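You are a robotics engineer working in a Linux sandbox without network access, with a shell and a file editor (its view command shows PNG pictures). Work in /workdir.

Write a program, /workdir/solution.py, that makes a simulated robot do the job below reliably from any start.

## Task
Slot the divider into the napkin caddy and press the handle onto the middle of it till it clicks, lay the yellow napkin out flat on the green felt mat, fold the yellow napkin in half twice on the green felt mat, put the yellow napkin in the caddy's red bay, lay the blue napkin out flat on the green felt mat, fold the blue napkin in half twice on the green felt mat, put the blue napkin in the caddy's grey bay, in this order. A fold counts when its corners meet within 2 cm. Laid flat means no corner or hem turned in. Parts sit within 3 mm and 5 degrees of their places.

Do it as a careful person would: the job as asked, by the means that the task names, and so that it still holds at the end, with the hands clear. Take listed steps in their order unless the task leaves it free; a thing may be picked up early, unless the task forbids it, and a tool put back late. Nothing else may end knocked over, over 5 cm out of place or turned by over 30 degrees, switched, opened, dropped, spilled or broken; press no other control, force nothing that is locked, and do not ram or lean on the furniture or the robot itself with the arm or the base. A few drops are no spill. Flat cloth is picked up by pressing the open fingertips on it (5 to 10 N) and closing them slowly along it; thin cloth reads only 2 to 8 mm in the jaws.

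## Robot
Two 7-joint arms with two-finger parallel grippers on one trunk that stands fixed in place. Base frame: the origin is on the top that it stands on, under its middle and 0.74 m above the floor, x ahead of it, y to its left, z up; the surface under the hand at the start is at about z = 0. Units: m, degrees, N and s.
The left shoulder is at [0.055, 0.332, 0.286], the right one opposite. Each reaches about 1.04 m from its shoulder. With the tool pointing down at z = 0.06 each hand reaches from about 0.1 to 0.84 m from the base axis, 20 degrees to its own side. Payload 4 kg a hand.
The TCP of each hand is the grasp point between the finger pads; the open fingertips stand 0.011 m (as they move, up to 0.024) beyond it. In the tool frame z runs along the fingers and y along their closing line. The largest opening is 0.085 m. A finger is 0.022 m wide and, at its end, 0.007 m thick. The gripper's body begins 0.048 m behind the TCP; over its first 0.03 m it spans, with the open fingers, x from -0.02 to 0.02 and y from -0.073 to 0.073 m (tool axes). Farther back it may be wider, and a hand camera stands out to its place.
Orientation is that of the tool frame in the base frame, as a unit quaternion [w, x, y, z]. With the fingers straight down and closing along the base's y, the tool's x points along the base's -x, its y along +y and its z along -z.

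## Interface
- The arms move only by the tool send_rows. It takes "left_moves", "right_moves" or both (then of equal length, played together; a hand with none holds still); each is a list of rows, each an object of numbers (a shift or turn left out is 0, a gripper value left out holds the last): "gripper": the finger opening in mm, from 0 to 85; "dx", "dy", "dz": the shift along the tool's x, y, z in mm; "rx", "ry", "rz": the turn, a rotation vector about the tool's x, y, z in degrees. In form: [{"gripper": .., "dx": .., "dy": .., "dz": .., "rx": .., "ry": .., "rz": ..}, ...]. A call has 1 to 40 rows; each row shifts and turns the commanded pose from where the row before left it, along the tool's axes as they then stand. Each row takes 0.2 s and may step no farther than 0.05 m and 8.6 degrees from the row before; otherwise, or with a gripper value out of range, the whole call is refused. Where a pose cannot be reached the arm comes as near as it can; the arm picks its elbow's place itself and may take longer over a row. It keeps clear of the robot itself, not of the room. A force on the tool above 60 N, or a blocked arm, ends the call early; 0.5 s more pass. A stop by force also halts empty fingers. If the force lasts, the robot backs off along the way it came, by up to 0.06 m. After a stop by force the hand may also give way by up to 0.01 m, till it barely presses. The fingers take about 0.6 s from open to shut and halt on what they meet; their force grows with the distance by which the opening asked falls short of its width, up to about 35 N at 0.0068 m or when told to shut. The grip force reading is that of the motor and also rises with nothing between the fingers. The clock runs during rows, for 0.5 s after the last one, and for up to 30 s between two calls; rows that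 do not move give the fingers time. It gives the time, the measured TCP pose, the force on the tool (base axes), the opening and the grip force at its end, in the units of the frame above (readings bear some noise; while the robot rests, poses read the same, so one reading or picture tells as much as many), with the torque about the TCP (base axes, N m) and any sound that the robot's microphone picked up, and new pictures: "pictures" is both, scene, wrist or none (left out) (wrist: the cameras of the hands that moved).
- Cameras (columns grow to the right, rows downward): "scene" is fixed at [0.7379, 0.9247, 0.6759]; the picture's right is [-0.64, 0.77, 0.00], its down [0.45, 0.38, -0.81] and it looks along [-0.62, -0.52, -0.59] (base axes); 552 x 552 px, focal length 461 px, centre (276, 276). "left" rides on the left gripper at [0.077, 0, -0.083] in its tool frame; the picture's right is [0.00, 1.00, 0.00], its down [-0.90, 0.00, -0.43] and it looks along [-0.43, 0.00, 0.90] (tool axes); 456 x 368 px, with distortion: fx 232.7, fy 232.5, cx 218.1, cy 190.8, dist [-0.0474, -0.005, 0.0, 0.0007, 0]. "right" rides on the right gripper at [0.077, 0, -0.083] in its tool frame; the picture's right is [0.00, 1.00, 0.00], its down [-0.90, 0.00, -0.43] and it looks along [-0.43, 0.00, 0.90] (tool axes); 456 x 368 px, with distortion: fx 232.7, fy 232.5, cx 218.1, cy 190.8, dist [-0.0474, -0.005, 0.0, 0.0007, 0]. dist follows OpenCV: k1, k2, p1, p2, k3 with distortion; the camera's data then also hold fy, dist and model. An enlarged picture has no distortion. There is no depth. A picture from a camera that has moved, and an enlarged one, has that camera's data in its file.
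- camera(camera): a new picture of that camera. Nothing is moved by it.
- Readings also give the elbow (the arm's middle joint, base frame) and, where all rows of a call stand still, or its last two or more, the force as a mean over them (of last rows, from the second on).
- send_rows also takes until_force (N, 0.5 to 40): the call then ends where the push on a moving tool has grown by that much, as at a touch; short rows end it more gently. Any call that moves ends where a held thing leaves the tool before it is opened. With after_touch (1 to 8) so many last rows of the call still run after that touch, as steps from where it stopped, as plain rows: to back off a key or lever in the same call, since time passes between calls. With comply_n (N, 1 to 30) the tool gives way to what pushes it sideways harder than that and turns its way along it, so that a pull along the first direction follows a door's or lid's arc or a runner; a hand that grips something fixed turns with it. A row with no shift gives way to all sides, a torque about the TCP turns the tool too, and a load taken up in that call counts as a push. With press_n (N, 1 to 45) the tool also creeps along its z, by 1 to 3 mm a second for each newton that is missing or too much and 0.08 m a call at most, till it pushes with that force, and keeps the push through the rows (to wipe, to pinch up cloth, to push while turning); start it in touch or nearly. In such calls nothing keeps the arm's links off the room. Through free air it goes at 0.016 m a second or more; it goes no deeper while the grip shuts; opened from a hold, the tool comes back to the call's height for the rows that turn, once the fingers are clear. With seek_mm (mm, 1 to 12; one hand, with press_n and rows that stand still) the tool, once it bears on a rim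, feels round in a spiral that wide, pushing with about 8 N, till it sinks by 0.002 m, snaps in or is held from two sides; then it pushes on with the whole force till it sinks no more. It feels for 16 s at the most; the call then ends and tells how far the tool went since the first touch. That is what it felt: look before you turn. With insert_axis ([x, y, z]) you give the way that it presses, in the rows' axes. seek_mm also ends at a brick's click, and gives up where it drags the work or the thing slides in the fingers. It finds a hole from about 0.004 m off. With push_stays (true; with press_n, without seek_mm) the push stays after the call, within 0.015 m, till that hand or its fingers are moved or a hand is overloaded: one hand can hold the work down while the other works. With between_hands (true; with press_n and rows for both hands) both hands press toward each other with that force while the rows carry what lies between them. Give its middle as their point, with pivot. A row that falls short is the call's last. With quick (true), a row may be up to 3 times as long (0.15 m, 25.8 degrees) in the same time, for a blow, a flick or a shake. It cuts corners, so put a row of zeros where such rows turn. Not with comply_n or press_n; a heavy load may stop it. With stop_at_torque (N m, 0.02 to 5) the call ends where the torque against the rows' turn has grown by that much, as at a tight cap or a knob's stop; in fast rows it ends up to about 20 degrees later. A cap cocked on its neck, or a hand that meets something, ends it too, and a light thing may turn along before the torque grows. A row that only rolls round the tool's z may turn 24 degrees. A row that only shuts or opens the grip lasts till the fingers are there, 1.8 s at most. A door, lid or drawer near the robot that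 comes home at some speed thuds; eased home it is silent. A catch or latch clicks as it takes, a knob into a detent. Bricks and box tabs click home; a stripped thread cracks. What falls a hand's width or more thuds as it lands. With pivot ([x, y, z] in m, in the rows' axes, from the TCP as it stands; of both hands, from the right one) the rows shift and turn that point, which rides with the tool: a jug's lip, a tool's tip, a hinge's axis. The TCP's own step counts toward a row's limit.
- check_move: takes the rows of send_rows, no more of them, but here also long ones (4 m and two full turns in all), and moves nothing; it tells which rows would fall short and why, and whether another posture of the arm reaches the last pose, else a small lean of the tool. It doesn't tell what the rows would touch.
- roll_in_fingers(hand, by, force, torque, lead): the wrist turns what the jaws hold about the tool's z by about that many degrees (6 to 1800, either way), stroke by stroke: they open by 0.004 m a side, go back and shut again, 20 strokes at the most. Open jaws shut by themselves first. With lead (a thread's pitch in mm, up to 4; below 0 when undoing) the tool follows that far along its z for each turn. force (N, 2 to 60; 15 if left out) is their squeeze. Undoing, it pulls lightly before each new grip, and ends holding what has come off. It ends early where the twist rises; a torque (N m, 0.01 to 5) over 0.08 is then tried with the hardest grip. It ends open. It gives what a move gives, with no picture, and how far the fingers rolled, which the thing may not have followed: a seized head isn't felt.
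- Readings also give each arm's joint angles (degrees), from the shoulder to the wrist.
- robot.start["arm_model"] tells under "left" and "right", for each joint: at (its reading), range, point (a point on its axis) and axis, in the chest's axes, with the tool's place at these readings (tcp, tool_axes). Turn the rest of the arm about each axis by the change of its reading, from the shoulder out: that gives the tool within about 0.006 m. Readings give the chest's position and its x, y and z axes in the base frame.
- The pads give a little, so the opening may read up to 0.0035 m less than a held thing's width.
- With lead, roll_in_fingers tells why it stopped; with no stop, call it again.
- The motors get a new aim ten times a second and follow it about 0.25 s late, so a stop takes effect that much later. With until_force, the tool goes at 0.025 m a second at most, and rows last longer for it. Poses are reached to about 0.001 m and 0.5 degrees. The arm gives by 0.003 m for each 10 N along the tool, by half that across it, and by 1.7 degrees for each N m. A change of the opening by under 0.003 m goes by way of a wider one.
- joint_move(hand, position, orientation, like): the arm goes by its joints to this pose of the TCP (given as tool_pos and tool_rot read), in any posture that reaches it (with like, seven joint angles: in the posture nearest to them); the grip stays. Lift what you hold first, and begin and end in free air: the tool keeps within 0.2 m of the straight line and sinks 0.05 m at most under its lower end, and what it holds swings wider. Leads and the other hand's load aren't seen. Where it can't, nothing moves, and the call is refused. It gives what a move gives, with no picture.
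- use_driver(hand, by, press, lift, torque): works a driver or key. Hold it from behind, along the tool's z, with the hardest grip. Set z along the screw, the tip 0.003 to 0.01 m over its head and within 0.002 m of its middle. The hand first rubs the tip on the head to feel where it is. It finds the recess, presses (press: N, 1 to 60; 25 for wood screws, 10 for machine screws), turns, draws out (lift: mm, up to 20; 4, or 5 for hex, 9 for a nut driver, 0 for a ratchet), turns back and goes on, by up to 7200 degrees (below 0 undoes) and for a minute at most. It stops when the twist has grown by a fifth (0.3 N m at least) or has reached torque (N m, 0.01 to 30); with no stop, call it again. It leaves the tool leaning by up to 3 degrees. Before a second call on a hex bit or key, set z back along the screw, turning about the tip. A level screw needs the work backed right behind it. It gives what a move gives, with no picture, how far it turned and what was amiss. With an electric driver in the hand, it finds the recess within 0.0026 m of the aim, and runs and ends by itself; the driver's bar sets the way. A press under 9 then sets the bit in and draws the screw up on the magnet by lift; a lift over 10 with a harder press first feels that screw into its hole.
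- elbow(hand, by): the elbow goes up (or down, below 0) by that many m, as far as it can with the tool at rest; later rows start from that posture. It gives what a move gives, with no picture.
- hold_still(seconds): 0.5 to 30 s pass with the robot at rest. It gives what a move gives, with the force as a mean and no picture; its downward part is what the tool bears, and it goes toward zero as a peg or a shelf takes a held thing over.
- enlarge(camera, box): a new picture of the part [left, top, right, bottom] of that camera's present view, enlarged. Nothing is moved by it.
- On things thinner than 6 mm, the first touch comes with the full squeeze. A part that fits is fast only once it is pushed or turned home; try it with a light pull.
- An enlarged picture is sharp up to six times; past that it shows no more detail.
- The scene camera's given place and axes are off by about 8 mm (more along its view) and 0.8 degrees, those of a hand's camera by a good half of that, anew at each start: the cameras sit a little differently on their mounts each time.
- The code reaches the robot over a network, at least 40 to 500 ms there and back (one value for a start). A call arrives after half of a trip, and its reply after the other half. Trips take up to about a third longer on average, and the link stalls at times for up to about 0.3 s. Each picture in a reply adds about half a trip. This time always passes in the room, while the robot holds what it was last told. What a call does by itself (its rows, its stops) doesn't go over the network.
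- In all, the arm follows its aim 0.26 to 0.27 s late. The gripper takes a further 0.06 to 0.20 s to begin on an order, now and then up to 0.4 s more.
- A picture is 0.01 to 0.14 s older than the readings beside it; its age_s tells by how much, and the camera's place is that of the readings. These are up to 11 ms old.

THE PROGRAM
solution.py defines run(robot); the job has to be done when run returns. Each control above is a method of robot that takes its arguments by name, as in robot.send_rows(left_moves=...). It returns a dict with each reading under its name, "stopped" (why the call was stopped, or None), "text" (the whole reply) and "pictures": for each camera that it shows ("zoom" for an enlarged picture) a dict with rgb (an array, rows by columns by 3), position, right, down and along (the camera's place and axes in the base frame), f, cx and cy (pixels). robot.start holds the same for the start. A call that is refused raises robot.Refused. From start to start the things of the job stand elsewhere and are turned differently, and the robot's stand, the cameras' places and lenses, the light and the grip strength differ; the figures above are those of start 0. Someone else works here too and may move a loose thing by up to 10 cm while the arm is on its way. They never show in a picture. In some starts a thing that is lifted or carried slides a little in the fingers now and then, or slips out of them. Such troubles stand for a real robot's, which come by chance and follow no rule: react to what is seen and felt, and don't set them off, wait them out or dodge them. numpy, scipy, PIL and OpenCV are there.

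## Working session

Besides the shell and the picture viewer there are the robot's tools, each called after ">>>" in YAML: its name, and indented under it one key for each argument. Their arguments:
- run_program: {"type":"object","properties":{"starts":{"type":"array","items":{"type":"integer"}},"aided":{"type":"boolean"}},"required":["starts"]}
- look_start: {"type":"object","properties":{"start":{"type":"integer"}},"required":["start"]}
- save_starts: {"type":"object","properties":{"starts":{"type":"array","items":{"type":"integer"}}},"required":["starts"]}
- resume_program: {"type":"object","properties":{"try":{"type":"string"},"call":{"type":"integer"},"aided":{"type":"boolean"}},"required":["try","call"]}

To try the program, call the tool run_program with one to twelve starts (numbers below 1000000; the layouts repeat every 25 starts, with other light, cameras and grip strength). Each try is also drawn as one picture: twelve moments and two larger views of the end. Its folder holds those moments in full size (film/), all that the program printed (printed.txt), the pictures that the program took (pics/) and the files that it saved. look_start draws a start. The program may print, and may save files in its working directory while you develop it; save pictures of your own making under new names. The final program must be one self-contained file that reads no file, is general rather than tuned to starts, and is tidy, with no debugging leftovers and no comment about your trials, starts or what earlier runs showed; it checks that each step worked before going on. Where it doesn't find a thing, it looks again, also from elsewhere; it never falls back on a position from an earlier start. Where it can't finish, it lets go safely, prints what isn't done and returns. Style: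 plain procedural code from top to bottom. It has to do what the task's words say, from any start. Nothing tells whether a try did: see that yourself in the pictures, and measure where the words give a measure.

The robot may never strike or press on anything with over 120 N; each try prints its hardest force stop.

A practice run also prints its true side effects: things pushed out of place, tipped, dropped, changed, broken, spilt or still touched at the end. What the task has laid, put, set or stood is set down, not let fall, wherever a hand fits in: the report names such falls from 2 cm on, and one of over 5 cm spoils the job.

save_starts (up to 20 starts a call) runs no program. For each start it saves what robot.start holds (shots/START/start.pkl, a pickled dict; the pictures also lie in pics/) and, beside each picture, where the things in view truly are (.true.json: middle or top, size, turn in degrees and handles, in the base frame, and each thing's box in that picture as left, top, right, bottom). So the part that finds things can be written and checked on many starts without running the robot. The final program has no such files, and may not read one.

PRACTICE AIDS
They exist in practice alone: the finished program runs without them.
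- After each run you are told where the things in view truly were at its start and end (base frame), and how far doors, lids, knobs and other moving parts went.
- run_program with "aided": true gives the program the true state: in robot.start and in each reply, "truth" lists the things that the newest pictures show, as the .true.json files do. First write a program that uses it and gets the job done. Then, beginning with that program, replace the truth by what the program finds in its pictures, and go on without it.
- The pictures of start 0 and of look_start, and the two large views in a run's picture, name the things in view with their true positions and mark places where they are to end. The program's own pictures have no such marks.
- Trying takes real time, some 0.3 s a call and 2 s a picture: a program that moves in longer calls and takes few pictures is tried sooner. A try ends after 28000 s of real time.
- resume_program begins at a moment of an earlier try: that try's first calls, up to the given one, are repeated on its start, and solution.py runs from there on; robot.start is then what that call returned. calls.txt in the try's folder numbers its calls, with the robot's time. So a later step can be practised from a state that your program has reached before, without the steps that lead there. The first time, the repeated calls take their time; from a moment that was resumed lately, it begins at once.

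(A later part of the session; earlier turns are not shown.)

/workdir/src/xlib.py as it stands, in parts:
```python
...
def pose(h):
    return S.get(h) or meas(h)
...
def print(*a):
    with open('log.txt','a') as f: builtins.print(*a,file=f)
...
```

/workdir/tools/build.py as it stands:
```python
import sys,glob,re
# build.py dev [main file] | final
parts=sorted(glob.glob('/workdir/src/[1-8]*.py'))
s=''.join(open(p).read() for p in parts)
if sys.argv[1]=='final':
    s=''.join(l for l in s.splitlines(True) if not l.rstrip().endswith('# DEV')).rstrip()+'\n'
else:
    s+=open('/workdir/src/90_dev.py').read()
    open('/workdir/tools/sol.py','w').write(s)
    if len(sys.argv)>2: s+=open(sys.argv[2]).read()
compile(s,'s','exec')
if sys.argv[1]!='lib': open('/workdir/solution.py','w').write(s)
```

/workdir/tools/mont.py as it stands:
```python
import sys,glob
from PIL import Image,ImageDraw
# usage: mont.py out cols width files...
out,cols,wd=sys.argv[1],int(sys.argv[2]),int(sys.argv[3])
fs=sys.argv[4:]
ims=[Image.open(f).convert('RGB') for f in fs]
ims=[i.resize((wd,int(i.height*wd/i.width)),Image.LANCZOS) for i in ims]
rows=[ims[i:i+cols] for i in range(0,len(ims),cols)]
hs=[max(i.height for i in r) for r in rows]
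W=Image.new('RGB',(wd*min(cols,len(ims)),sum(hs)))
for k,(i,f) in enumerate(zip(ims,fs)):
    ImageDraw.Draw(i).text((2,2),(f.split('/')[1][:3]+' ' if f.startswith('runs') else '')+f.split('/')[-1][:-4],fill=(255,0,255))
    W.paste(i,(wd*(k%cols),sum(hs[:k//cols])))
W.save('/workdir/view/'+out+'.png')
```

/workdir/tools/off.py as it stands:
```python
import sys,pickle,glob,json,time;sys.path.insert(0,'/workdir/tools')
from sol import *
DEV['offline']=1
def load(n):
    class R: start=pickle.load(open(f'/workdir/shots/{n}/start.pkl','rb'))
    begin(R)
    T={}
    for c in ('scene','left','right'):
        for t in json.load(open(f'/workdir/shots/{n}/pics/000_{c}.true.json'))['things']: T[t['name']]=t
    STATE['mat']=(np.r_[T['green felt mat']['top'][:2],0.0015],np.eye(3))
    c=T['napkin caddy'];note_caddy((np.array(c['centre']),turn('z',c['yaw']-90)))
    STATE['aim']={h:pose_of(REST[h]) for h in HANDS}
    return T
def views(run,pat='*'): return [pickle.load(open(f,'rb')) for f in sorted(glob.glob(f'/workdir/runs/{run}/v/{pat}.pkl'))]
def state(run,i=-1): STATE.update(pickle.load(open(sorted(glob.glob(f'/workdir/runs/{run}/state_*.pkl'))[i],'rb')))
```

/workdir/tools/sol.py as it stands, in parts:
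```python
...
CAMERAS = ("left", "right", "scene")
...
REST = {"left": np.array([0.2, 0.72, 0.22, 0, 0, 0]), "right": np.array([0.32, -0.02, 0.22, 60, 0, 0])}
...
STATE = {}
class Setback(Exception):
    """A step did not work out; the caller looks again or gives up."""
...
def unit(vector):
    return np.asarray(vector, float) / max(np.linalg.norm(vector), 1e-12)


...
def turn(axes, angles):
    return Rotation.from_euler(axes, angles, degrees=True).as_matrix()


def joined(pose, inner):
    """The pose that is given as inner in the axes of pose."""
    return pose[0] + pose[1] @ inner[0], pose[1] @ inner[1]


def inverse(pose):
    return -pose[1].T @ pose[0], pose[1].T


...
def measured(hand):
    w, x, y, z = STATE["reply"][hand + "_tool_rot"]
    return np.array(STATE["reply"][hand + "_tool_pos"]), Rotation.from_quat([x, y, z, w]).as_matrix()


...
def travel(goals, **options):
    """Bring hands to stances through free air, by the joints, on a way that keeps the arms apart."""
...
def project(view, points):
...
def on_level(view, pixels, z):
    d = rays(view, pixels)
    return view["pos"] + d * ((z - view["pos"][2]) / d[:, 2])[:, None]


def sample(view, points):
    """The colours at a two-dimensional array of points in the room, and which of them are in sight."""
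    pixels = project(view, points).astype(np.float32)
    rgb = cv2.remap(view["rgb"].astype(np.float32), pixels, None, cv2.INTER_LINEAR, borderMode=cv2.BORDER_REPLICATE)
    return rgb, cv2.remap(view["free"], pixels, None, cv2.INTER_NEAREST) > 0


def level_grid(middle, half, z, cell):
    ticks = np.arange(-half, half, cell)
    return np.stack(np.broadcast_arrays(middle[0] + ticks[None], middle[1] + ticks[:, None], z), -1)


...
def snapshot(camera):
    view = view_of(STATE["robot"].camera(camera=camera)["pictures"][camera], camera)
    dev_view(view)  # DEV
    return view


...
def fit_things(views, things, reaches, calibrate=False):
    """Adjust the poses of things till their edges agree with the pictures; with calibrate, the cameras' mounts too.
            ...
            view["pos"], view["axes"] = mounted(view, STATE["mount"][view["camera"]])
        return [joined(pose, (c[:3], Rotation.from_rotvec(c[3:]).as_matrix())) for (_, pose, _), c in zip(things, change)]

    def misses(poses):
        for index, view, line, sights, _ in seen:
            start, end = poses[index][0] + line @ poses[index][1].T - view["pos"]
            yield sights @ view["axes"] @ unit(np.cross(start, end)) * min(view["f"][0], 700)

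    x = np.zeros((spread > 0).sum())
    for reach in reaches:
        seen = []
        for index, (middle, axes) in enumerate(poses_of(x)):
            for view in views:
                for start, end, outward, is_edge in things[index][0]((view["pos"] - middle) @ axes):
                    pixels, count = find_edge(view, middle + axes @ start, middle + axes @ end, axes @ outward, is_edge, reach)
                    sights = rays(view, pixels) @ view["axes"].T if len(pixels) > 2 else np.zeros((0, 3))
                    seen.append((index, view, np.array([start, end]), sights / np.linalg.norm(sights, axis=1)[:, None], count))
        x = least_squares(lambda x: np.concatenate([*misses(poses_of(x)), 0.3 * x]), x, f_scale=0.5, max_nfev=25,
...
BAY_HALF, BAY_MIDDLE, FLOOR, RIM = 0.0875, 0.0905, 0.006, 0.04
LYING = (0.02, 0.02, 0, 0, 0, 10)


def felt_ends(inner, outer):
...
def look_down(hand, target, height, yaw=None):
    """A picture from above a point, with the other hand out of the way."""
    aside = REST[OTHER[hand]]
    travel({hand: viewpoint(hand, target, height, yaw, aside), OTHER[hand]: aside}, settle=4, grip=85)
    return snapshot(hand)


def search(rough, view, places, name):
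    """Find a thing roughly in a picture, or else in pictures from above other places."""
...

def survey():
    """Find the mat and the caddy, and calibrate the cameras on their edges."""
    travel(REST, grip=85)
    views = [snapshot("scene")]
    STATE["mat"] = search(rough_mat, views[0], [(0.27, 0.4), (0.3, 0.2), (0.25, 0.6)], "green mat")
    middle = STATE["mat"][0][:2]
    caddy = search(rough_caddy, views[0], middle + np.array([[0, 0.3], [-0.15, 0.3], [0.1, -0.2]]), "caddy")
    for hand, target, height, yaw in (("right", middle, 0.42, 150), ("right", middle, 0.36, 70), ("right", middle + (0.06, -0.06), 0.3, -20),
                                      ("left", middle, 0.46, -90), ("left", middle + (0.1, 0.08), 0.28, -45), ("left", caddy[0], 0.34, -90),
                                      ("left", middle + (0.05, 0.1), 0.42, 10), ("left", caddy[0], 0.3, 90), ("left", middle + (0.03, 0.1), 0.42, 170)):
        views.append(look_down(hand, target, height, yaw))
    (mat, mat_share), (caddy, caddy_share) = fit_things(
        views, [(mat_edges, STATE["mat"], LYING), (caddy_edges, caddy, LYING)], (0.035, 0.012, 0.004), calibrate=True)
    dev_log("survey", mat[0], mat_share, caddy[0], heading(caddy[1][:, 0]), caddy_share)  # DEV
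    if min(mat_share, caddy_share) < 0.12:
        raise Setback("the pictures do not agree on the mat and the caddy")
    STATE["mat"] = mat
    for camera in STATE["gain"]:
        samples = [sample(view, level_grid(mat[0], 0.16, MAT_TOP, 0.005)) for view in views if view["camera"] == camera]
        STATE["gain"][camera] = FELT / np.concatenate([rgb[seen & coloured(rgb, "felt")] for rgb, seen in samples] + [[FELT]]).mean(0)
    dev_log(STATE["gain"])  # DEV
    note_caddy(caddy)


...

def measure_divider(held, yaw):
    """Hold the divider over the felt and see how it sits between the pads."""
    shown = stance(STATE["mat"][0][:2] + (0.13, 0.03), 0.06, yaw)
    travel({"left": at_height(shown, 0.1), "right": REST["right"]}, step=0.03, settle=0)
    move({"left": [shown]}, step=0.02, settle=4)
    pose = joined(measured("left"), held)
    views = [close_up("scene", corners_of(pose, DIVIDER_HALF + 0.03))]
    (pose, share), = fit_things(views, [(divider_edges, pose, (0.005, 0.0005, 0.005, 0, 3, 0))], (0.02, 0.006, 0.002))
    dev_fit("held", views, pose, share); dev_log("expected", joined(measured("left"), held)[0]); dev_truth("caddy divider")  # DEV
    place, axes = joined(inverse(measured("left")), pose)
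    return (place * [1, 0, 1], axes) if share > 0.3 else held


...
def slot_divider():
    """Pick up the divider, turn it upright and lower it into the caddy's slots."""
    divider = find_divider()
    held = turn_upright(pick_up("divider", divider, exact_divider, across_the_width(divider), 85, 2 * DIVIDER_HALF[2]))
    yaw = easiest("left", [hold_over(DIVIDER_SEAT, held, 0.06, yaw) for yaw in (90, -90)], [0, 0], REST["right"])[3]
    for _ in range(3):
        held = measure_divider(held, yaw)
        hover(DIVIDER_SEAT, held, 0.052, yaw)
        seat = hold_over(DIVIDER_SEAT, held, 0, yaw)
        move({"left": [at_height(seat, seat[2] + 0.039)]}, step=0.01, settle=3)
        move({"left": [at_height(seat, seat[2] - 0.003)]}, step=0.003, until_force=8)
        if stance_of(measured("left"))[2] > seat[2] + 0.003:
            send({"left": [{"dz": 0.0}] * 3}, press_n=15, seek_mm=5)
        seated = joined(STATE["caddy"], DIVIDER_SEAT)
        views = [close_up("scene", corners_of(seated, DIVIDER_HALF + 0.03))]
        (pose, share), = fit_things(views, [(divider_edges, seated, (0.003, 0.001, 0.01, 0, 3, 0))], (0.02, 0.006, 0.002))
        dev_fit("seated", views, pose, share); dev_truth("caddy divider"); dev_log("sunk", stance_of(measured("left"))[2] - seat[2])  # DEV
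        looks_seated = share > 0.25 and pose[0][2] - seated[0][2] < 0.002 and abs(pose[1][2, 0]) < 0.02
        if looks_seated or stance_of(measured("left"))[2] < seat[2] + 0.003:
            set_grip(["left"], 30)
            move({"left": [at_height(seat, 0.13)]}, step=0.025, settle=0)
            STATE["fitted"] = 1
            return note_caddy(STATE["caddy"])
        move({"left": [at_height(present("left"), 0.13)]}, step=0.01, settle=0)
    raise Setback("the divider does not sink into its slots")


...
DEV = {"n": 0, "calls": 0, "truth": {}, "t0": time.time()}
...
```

View /workdir/view/a.png

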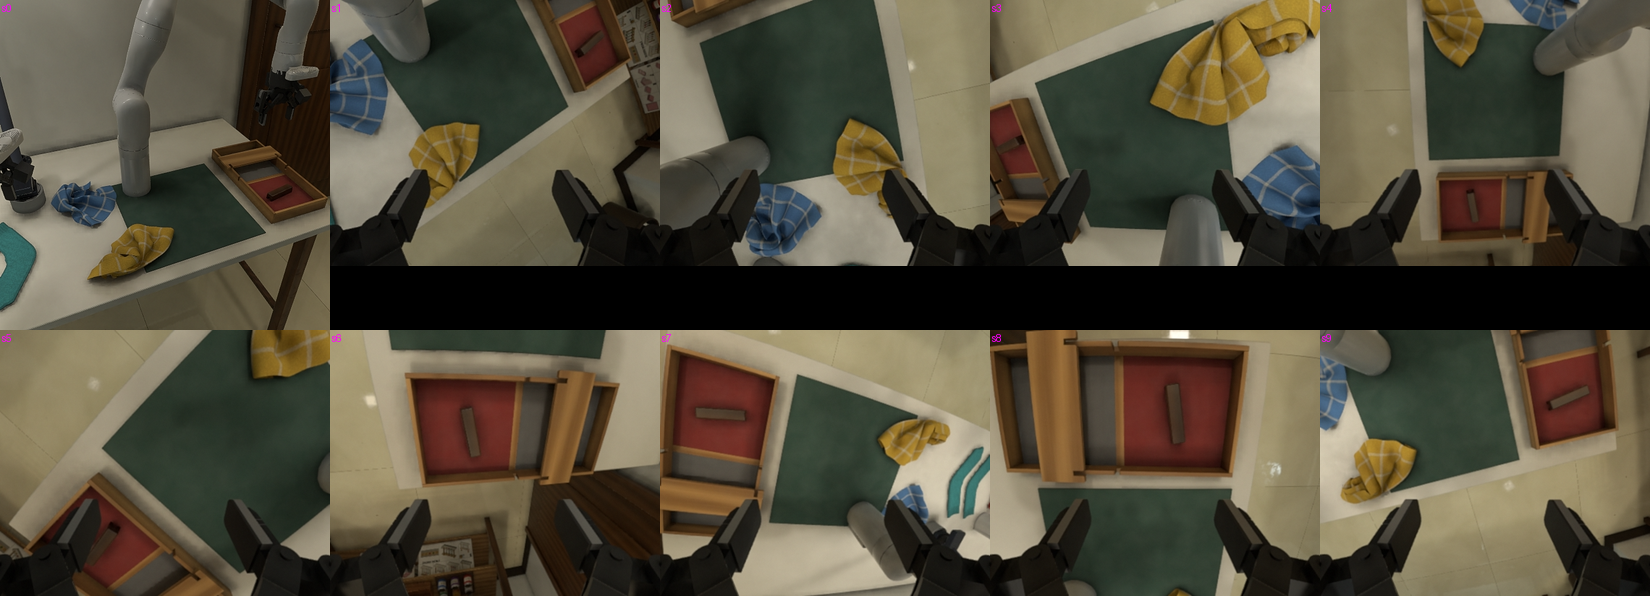

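```bash
cd /workdir && python3 - <<'E'
p='src/30_survey.py';s=open(p).read()
a=s.index('def survey');b=s.index('    (mat, mat_share)')
s=s[:a]+'''def survey():
    """Find the mat and the caddy, and calibrate the cameras on their edges."""
    travel(REST, grip=85)
    STATE["mount"] = dict.fromkeys(CAMERAS, np.zeros(6))
    scene = snapshot("scene")
    STATE["mat"] = from_afar = search(rough_mat, scene, MAT_LOOKOUTS, "green mat")
    middle = from_afar[0][:2]
    views = [scene] + [look_down(hand, middle + offset, height, yaw) for hand, offset, height, yaw in (
        ("right", (0, 0), 0.42, 150), ("right", (0, 0), 0.36, 70), ("right", (0.06, -0.06), 0.3, -20),
        ("left", (0.1, 0.08), 0.28, -45), ("left", (0, 0), 0.46, -90))]
    STATE["mat"] = search(rough_mat, views[-1], MAT_LOOKOUTS, "green mat")
    sights = [scene["axes"] @ unit(pose[0] - scene["pos"]) for pose in (STATE["mat"], from_afar)]
    STATE["mount"]["scene"] = np.r_[0, 0, 0, np.cross(*sights)]
    lookouts = middle + np.array([[0, 0.3], [-0.15, 0.3], [0.1, -0.2]])
    views.append(look_down("left", search(rough_caddy, scene, lookouts, "caddy")[0], 0.36, -90))
    caddy = search(rough_caddy, views[-1], lookouts, "caddy")
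    views += [look_down("left", *look) for look in ((middle + (0.05, 0.1), 0.42, 10), (caddy[0], 0.3, 90), (middle + (0.03, 0.1), 0.42, 170))]
'''+s[b:]
s=s.replace("min(mat_share, caddy_share) < 0.12","mat_share < 0.33 or caddy_share < 0.28")
s=s.replace("LYING = (0.02, 0.02, 0, 0, 0, 10)\n","LYING = (0.02, 0.02, 0, 0, 0, 10)\nMAT_LOOKOUTS = [(0.27, 0.4), (0.3, 0.2), (0.25, 0.6)]\n")
open(p,'w').write(s)
p='src/20_vision.py';s=open(p).read()
s=s.replace('''    x = np.zeros((spread > 0).sum())
''','''    x = np.array([np.zeros(6)] * len(things) + [STATE["mount"][c] for c in cameras])[spread > 0] / spread[spread > 0]
''')
open(p,'w').write(s)
p='src/40_caddy.py';s=open(p).read()
s=s.replace("(0.005, 0.0005, 0.005, 0, 3, 0)","(0.005, 0, 0.005, 0, 3, 0)").replace("(0.003, 0.001, 0.01, 0, 3, 0)","(0.003, 0, 0.01, 0, 3, 0)")
s=s.replace('''    place, axes = joined(inverse(measured("left")), pose)
    return (place * [1, 0, 1], axes) if share > 0.3 else held''','''    return joined(inverse(measured("left")), pose) if share > 0.3 else held''')
s=s.replace('''    raise Setback("the divider does not sink into its slots")''','''    measure_divider(held, yaw)
    raise Setback("the divider does not sink into its slots")''')
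open(p,'w').write(s)
E
python3 tools/build.py lib; cat > /tmp/t.py <<'E'
import sys;sys.path.insert(0,'/workdir/tools')
from off import *
import sol
DEV['offline']=2
sol.travel=lambda *a,**k:0
for r in sorted(glob.glob('/workdir/runs/034*'))[::-1][:6]:
    r=r.split('/')[-1];state(r,0);V=views(r,'0[012]*')[:10];STATE['gain']=dict.fromkeys(CAMERAS,1.)
    it=iter([V[i] for i in (1,2,3,5,4,6,7,8,9)])
    sol.snapshot=lambda c:V[0];sol.look_down=lambda *a:next(it)
    sol.dev_log=lambda *a: a[0]=='survey' and print(r,*a,end=' ')
    survey();print(STATE['mount']['scene'])
    v=views(r,'*measure_div*')[0];t=v['truth']['caddy divider'];g=np.array(t['centre']),turn('z',t['yaw'])
    print('   ',fit_things([v],[(divider_edges,g,(0.005,0,0.005,0,3,0))],(0.02,0.006,0.002))[0][0][0]-g[0])
E
python3 /tmp/t.py
```

```text
034_start123 survey [0.2004 0.4261 0.0015] 0.53625 [0.1786 0.7329 0.02  ] -1.1941760167010649 0.43140243902439024 [ 0.0008 -0.0029 -0.0021 -0.0194  0.0156 -0.0006]
    [0.     0.0009 0.0003]
034_start118 survey [0.2509 0.4268 0.0015] 0.61 [0.2183 0.7116 0.02  ] -0.12648233726925154 0.5281818181818182 [-0.0135 -0.0054 -0.0081  0.0061 -0.0021  0.0044]
    [ 0.     0.001 -0.   ]
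034_start114 survey [0.2515 0.3759 0.0015] 0.519375 [0.2399 0.6775 0.02  ] -2.3923571647470454 0.47393939393939394 [-0.0041  0.0006 -0.0105  0.0071 -0.0001  0.0045]
    [-0.     -0.0011  0.0001]
034_start112 survey [0.2012 0.4258 0.0015] 0.589375 [0.1243 0.7302 0.02  ] -172.19714553256983 0.38023952095808383 [ 0.0051  0.0089  0.0137  0.0057 -0.0233  0.0023]
    [ 0.     -0.0001 -0.0012]
034_start110 survey [0.2007 0.4264 0.0015] 0.489375 [0.098  0.7051 0.02  ] -3.0415429849004734 0.47530487804878047 [-0.0088  0.002   0.0101 -0.0102 -0.0024 -0.0038]
    [ 0.      0.0005 -0.0004]
034_start106 survey [0.2509 0.3769 0.0015] 0.489375 [0.2344 0.6778 0.02  ] 2.652100598396637 0.4783132530120482 [ 0.001   0.0015 -0.0018  0.0006 -0.0066  0.0076]
    [ 0.     -0.0001  0.0003]
```

```bash
cd /workdir && cat > /tmp/t.py <<'E'
import sys;sys.path.insert(0,'/workdir/tools')
from off import *
i=0
for k,c in ((-2,'yellow'),(-1,'blue')):
  for r in sorted(glob.glob('/workdir/runs/034*'))[0:10:2]:
    r=r.split('/')[-1];state(r,0);v=views(r)[k];t=v['truth'][c+' napkin'];m=np.array(t['centre'])
    g=level_grid(m,0.16,0.004,0.001);rgb,seen=sample(v,g);im=np.clip(rgb*1.1,0,255).astype(np.uint8)
    for j,p in enumerate(t['own_corners']):
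        q=on_level(v,project(v,p),0.004)[0];u=((q[:2]-g[0,0,:2])/0.001).astype(int);cv2.circle(im,tuple(map(int,u)),4,(255,0,0),1)
    cv2.imwrite('/tmp/s%d.png'%i,im[::-1,:,::-1]);i+=1
E
python3 /tmp/t.py; python3 tools/mont.py a 5 320 /tmp/s?.png; ls runs/0{05,06,07,08,09,10,11,12}*/d 2>/dev/null | tr '\n' ' '; cat exp/e2.py
```

```text
runs/012_start1/d: 021_top.png 034_top.png  runs/012_start11/d: 021_top.png  runs/012_start21/d: 021_top.png 034_top.png 042_hang.png 044_laid.png 049_top.png  runs/012_start7/d: 021_top.png 034_top.png 042_hang.png 044_laid.png 049_top.png 057_hang.png 059_laid.png 064_top.png 072_hang.png 074_laid.png 079_top.png 087_hang.png 089_laid.png 094_top.png  runs/012_start9/d: 021_top.png 034_top.png def run(robot):
    robot=DevRobot(robot);begin(robot);survey();dev_mark('surveyed')
    STATE['obstacles']=[(np.array(DEV['truth']['napkin caddy']['centre']),np.eye(3),np.array([0.19,0.11,0.03]))]
    colour='yellow' if int(robot.start['right_tool_pos'][2]*1e4)%2 else 'blue'
    N=colour+' napkin'
    nap=look_at_napkin(colour,DEV['truth'][N]['centre'])
    tips=[t for t in tips_of(nap) if t['at'][0]>0.1]
    t=max(tips,key=lambda t:t['sharp']);p=t['at']+0.018*t['inward']
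    dev_napkin('top',nap,colour,[p]);drag_onto_mat(p,t['inward'])
    near=(STATE['mat'][0]+0.07,0.34)
    for it in range(5):
        nap=look_at_napkin(colour,near);T=dev_truth(N);C=np.array(T['own_corners'])[:,:2];dev_log('area',nap['area'])
        tips=tips_of(nap);dev_mark('look')
        if T['lies_open']>0.96 or it==4: dev_napkin('top',nap,colour);break
        for t in tips:
            d=np.linalg.norm(C-t['at'],axis=1);t['id']=int(d.argmin()) if d.min()<0.012 else None
        P=[]
        for i,a in enumerate(tips):
            for b in tips[:i]:
                d=np.linalg.norm(a['at']-b['at'])
                if d<0.1: continue
                n=(a['id'] is not None)+(b['id'] is not None)
                P.append((n+(n==2 and (a['id']-b['id'])%2==1)+d*3,a,b))
        for sc,a,b in sorted(P,key=lambda p:-p[0]):
            pa,pb=a['at']+0.02*a['inward'],b['at']+0.02*b['inward']
            plan=plan_pair(pa,pb,np.array([0.38,0.35]))
            dev_log('plan',sc,a['id'],b['id'],plan and (plan[0],plan[1]['left'][0],plan[1]['right'][0]))
            if plan: break
        dev_napkin('top',nap,colour,[pa,pb]);W=plan[1]
        travel({h:W[h][1] for h in HANDS},grip=PINCH_MM)
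        pinch({h:W[h][0] for h in HANDS})
        move({h:W[h][1:] for h in HANDS},step=0.03)
        span=stretch();dev_truth(N,'hang')
        y=STATE['mat'][1]-0.035
        lay_down(STATE['mat'][0]-0.055 if span<0.28 else STATE['mat'][0]-0.02,y,0.25 if span<0.28 else 0.21)
        near=(STATE['mat'][0]+0.06,y)
```

View /workdir/view/a.png

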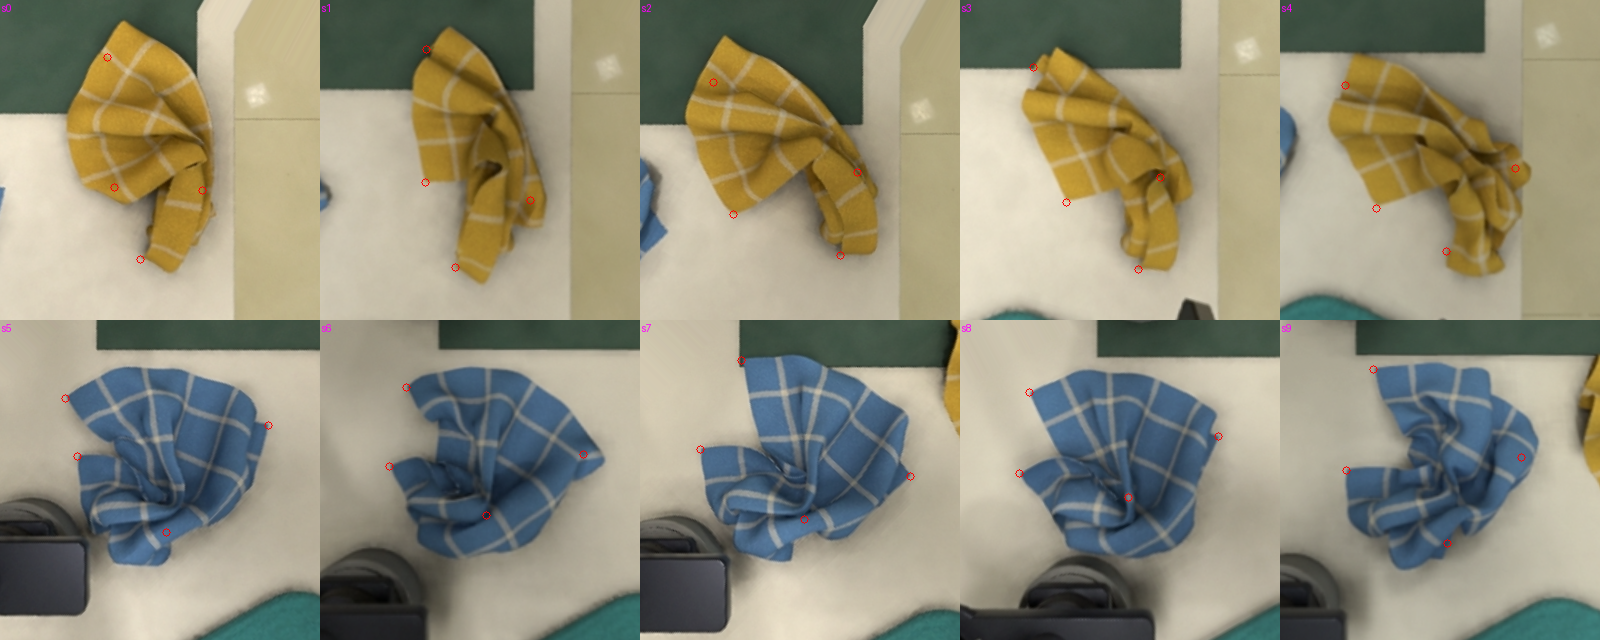

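```bash
cd /workdir && python3 tools/mont.py a 6 290 runs/012_start7/d/0[3-7]*.png runs/012_start21/d/0[3-7]*.png runs/012_start{1,9}/d/034*; grep -h "stretch\|plan" runs/012_start{7,21}/log.txt | cut -c1-90
```

```text
[34 97s] plan 2.8858 0 2 (0.6512085536573498, array([  0.2817,   0.4702,   0.0049,  97.345
[40 134s] stretch 0.2767 True 0.3306 0.002 0.0025
[49 152s] plan 3.7888 2 1 (np.float64(1.281583021838812), array([  0.2166,   0.502 ,   0.0
[55 191s] stretch 0.231 False 0.3695 0.0015 0.0
[64 208s] plan 3.7066 2 1 (np.float64(6.8461301197534725), array([  0.4425,   0.5178,   0.
[70 242s] stretch 0.2058 True 0.2443 0.0024 0.0015
[79 260s] plan 3.8095 0 3 (0.041172954618933964, array([  0.4165,   0.479 ,   0.003 , 265.
[85 286s] stretch 0.2382 False 0.3705 0.0 0.002
[34 79s] plan 3.5326 1 2 (np.float64(2.621050089328811), array([  0.2379,   0.4154,   0.00
[40 109s] stretch 0.1464 True 0.2377 0.0016 0.0032
```

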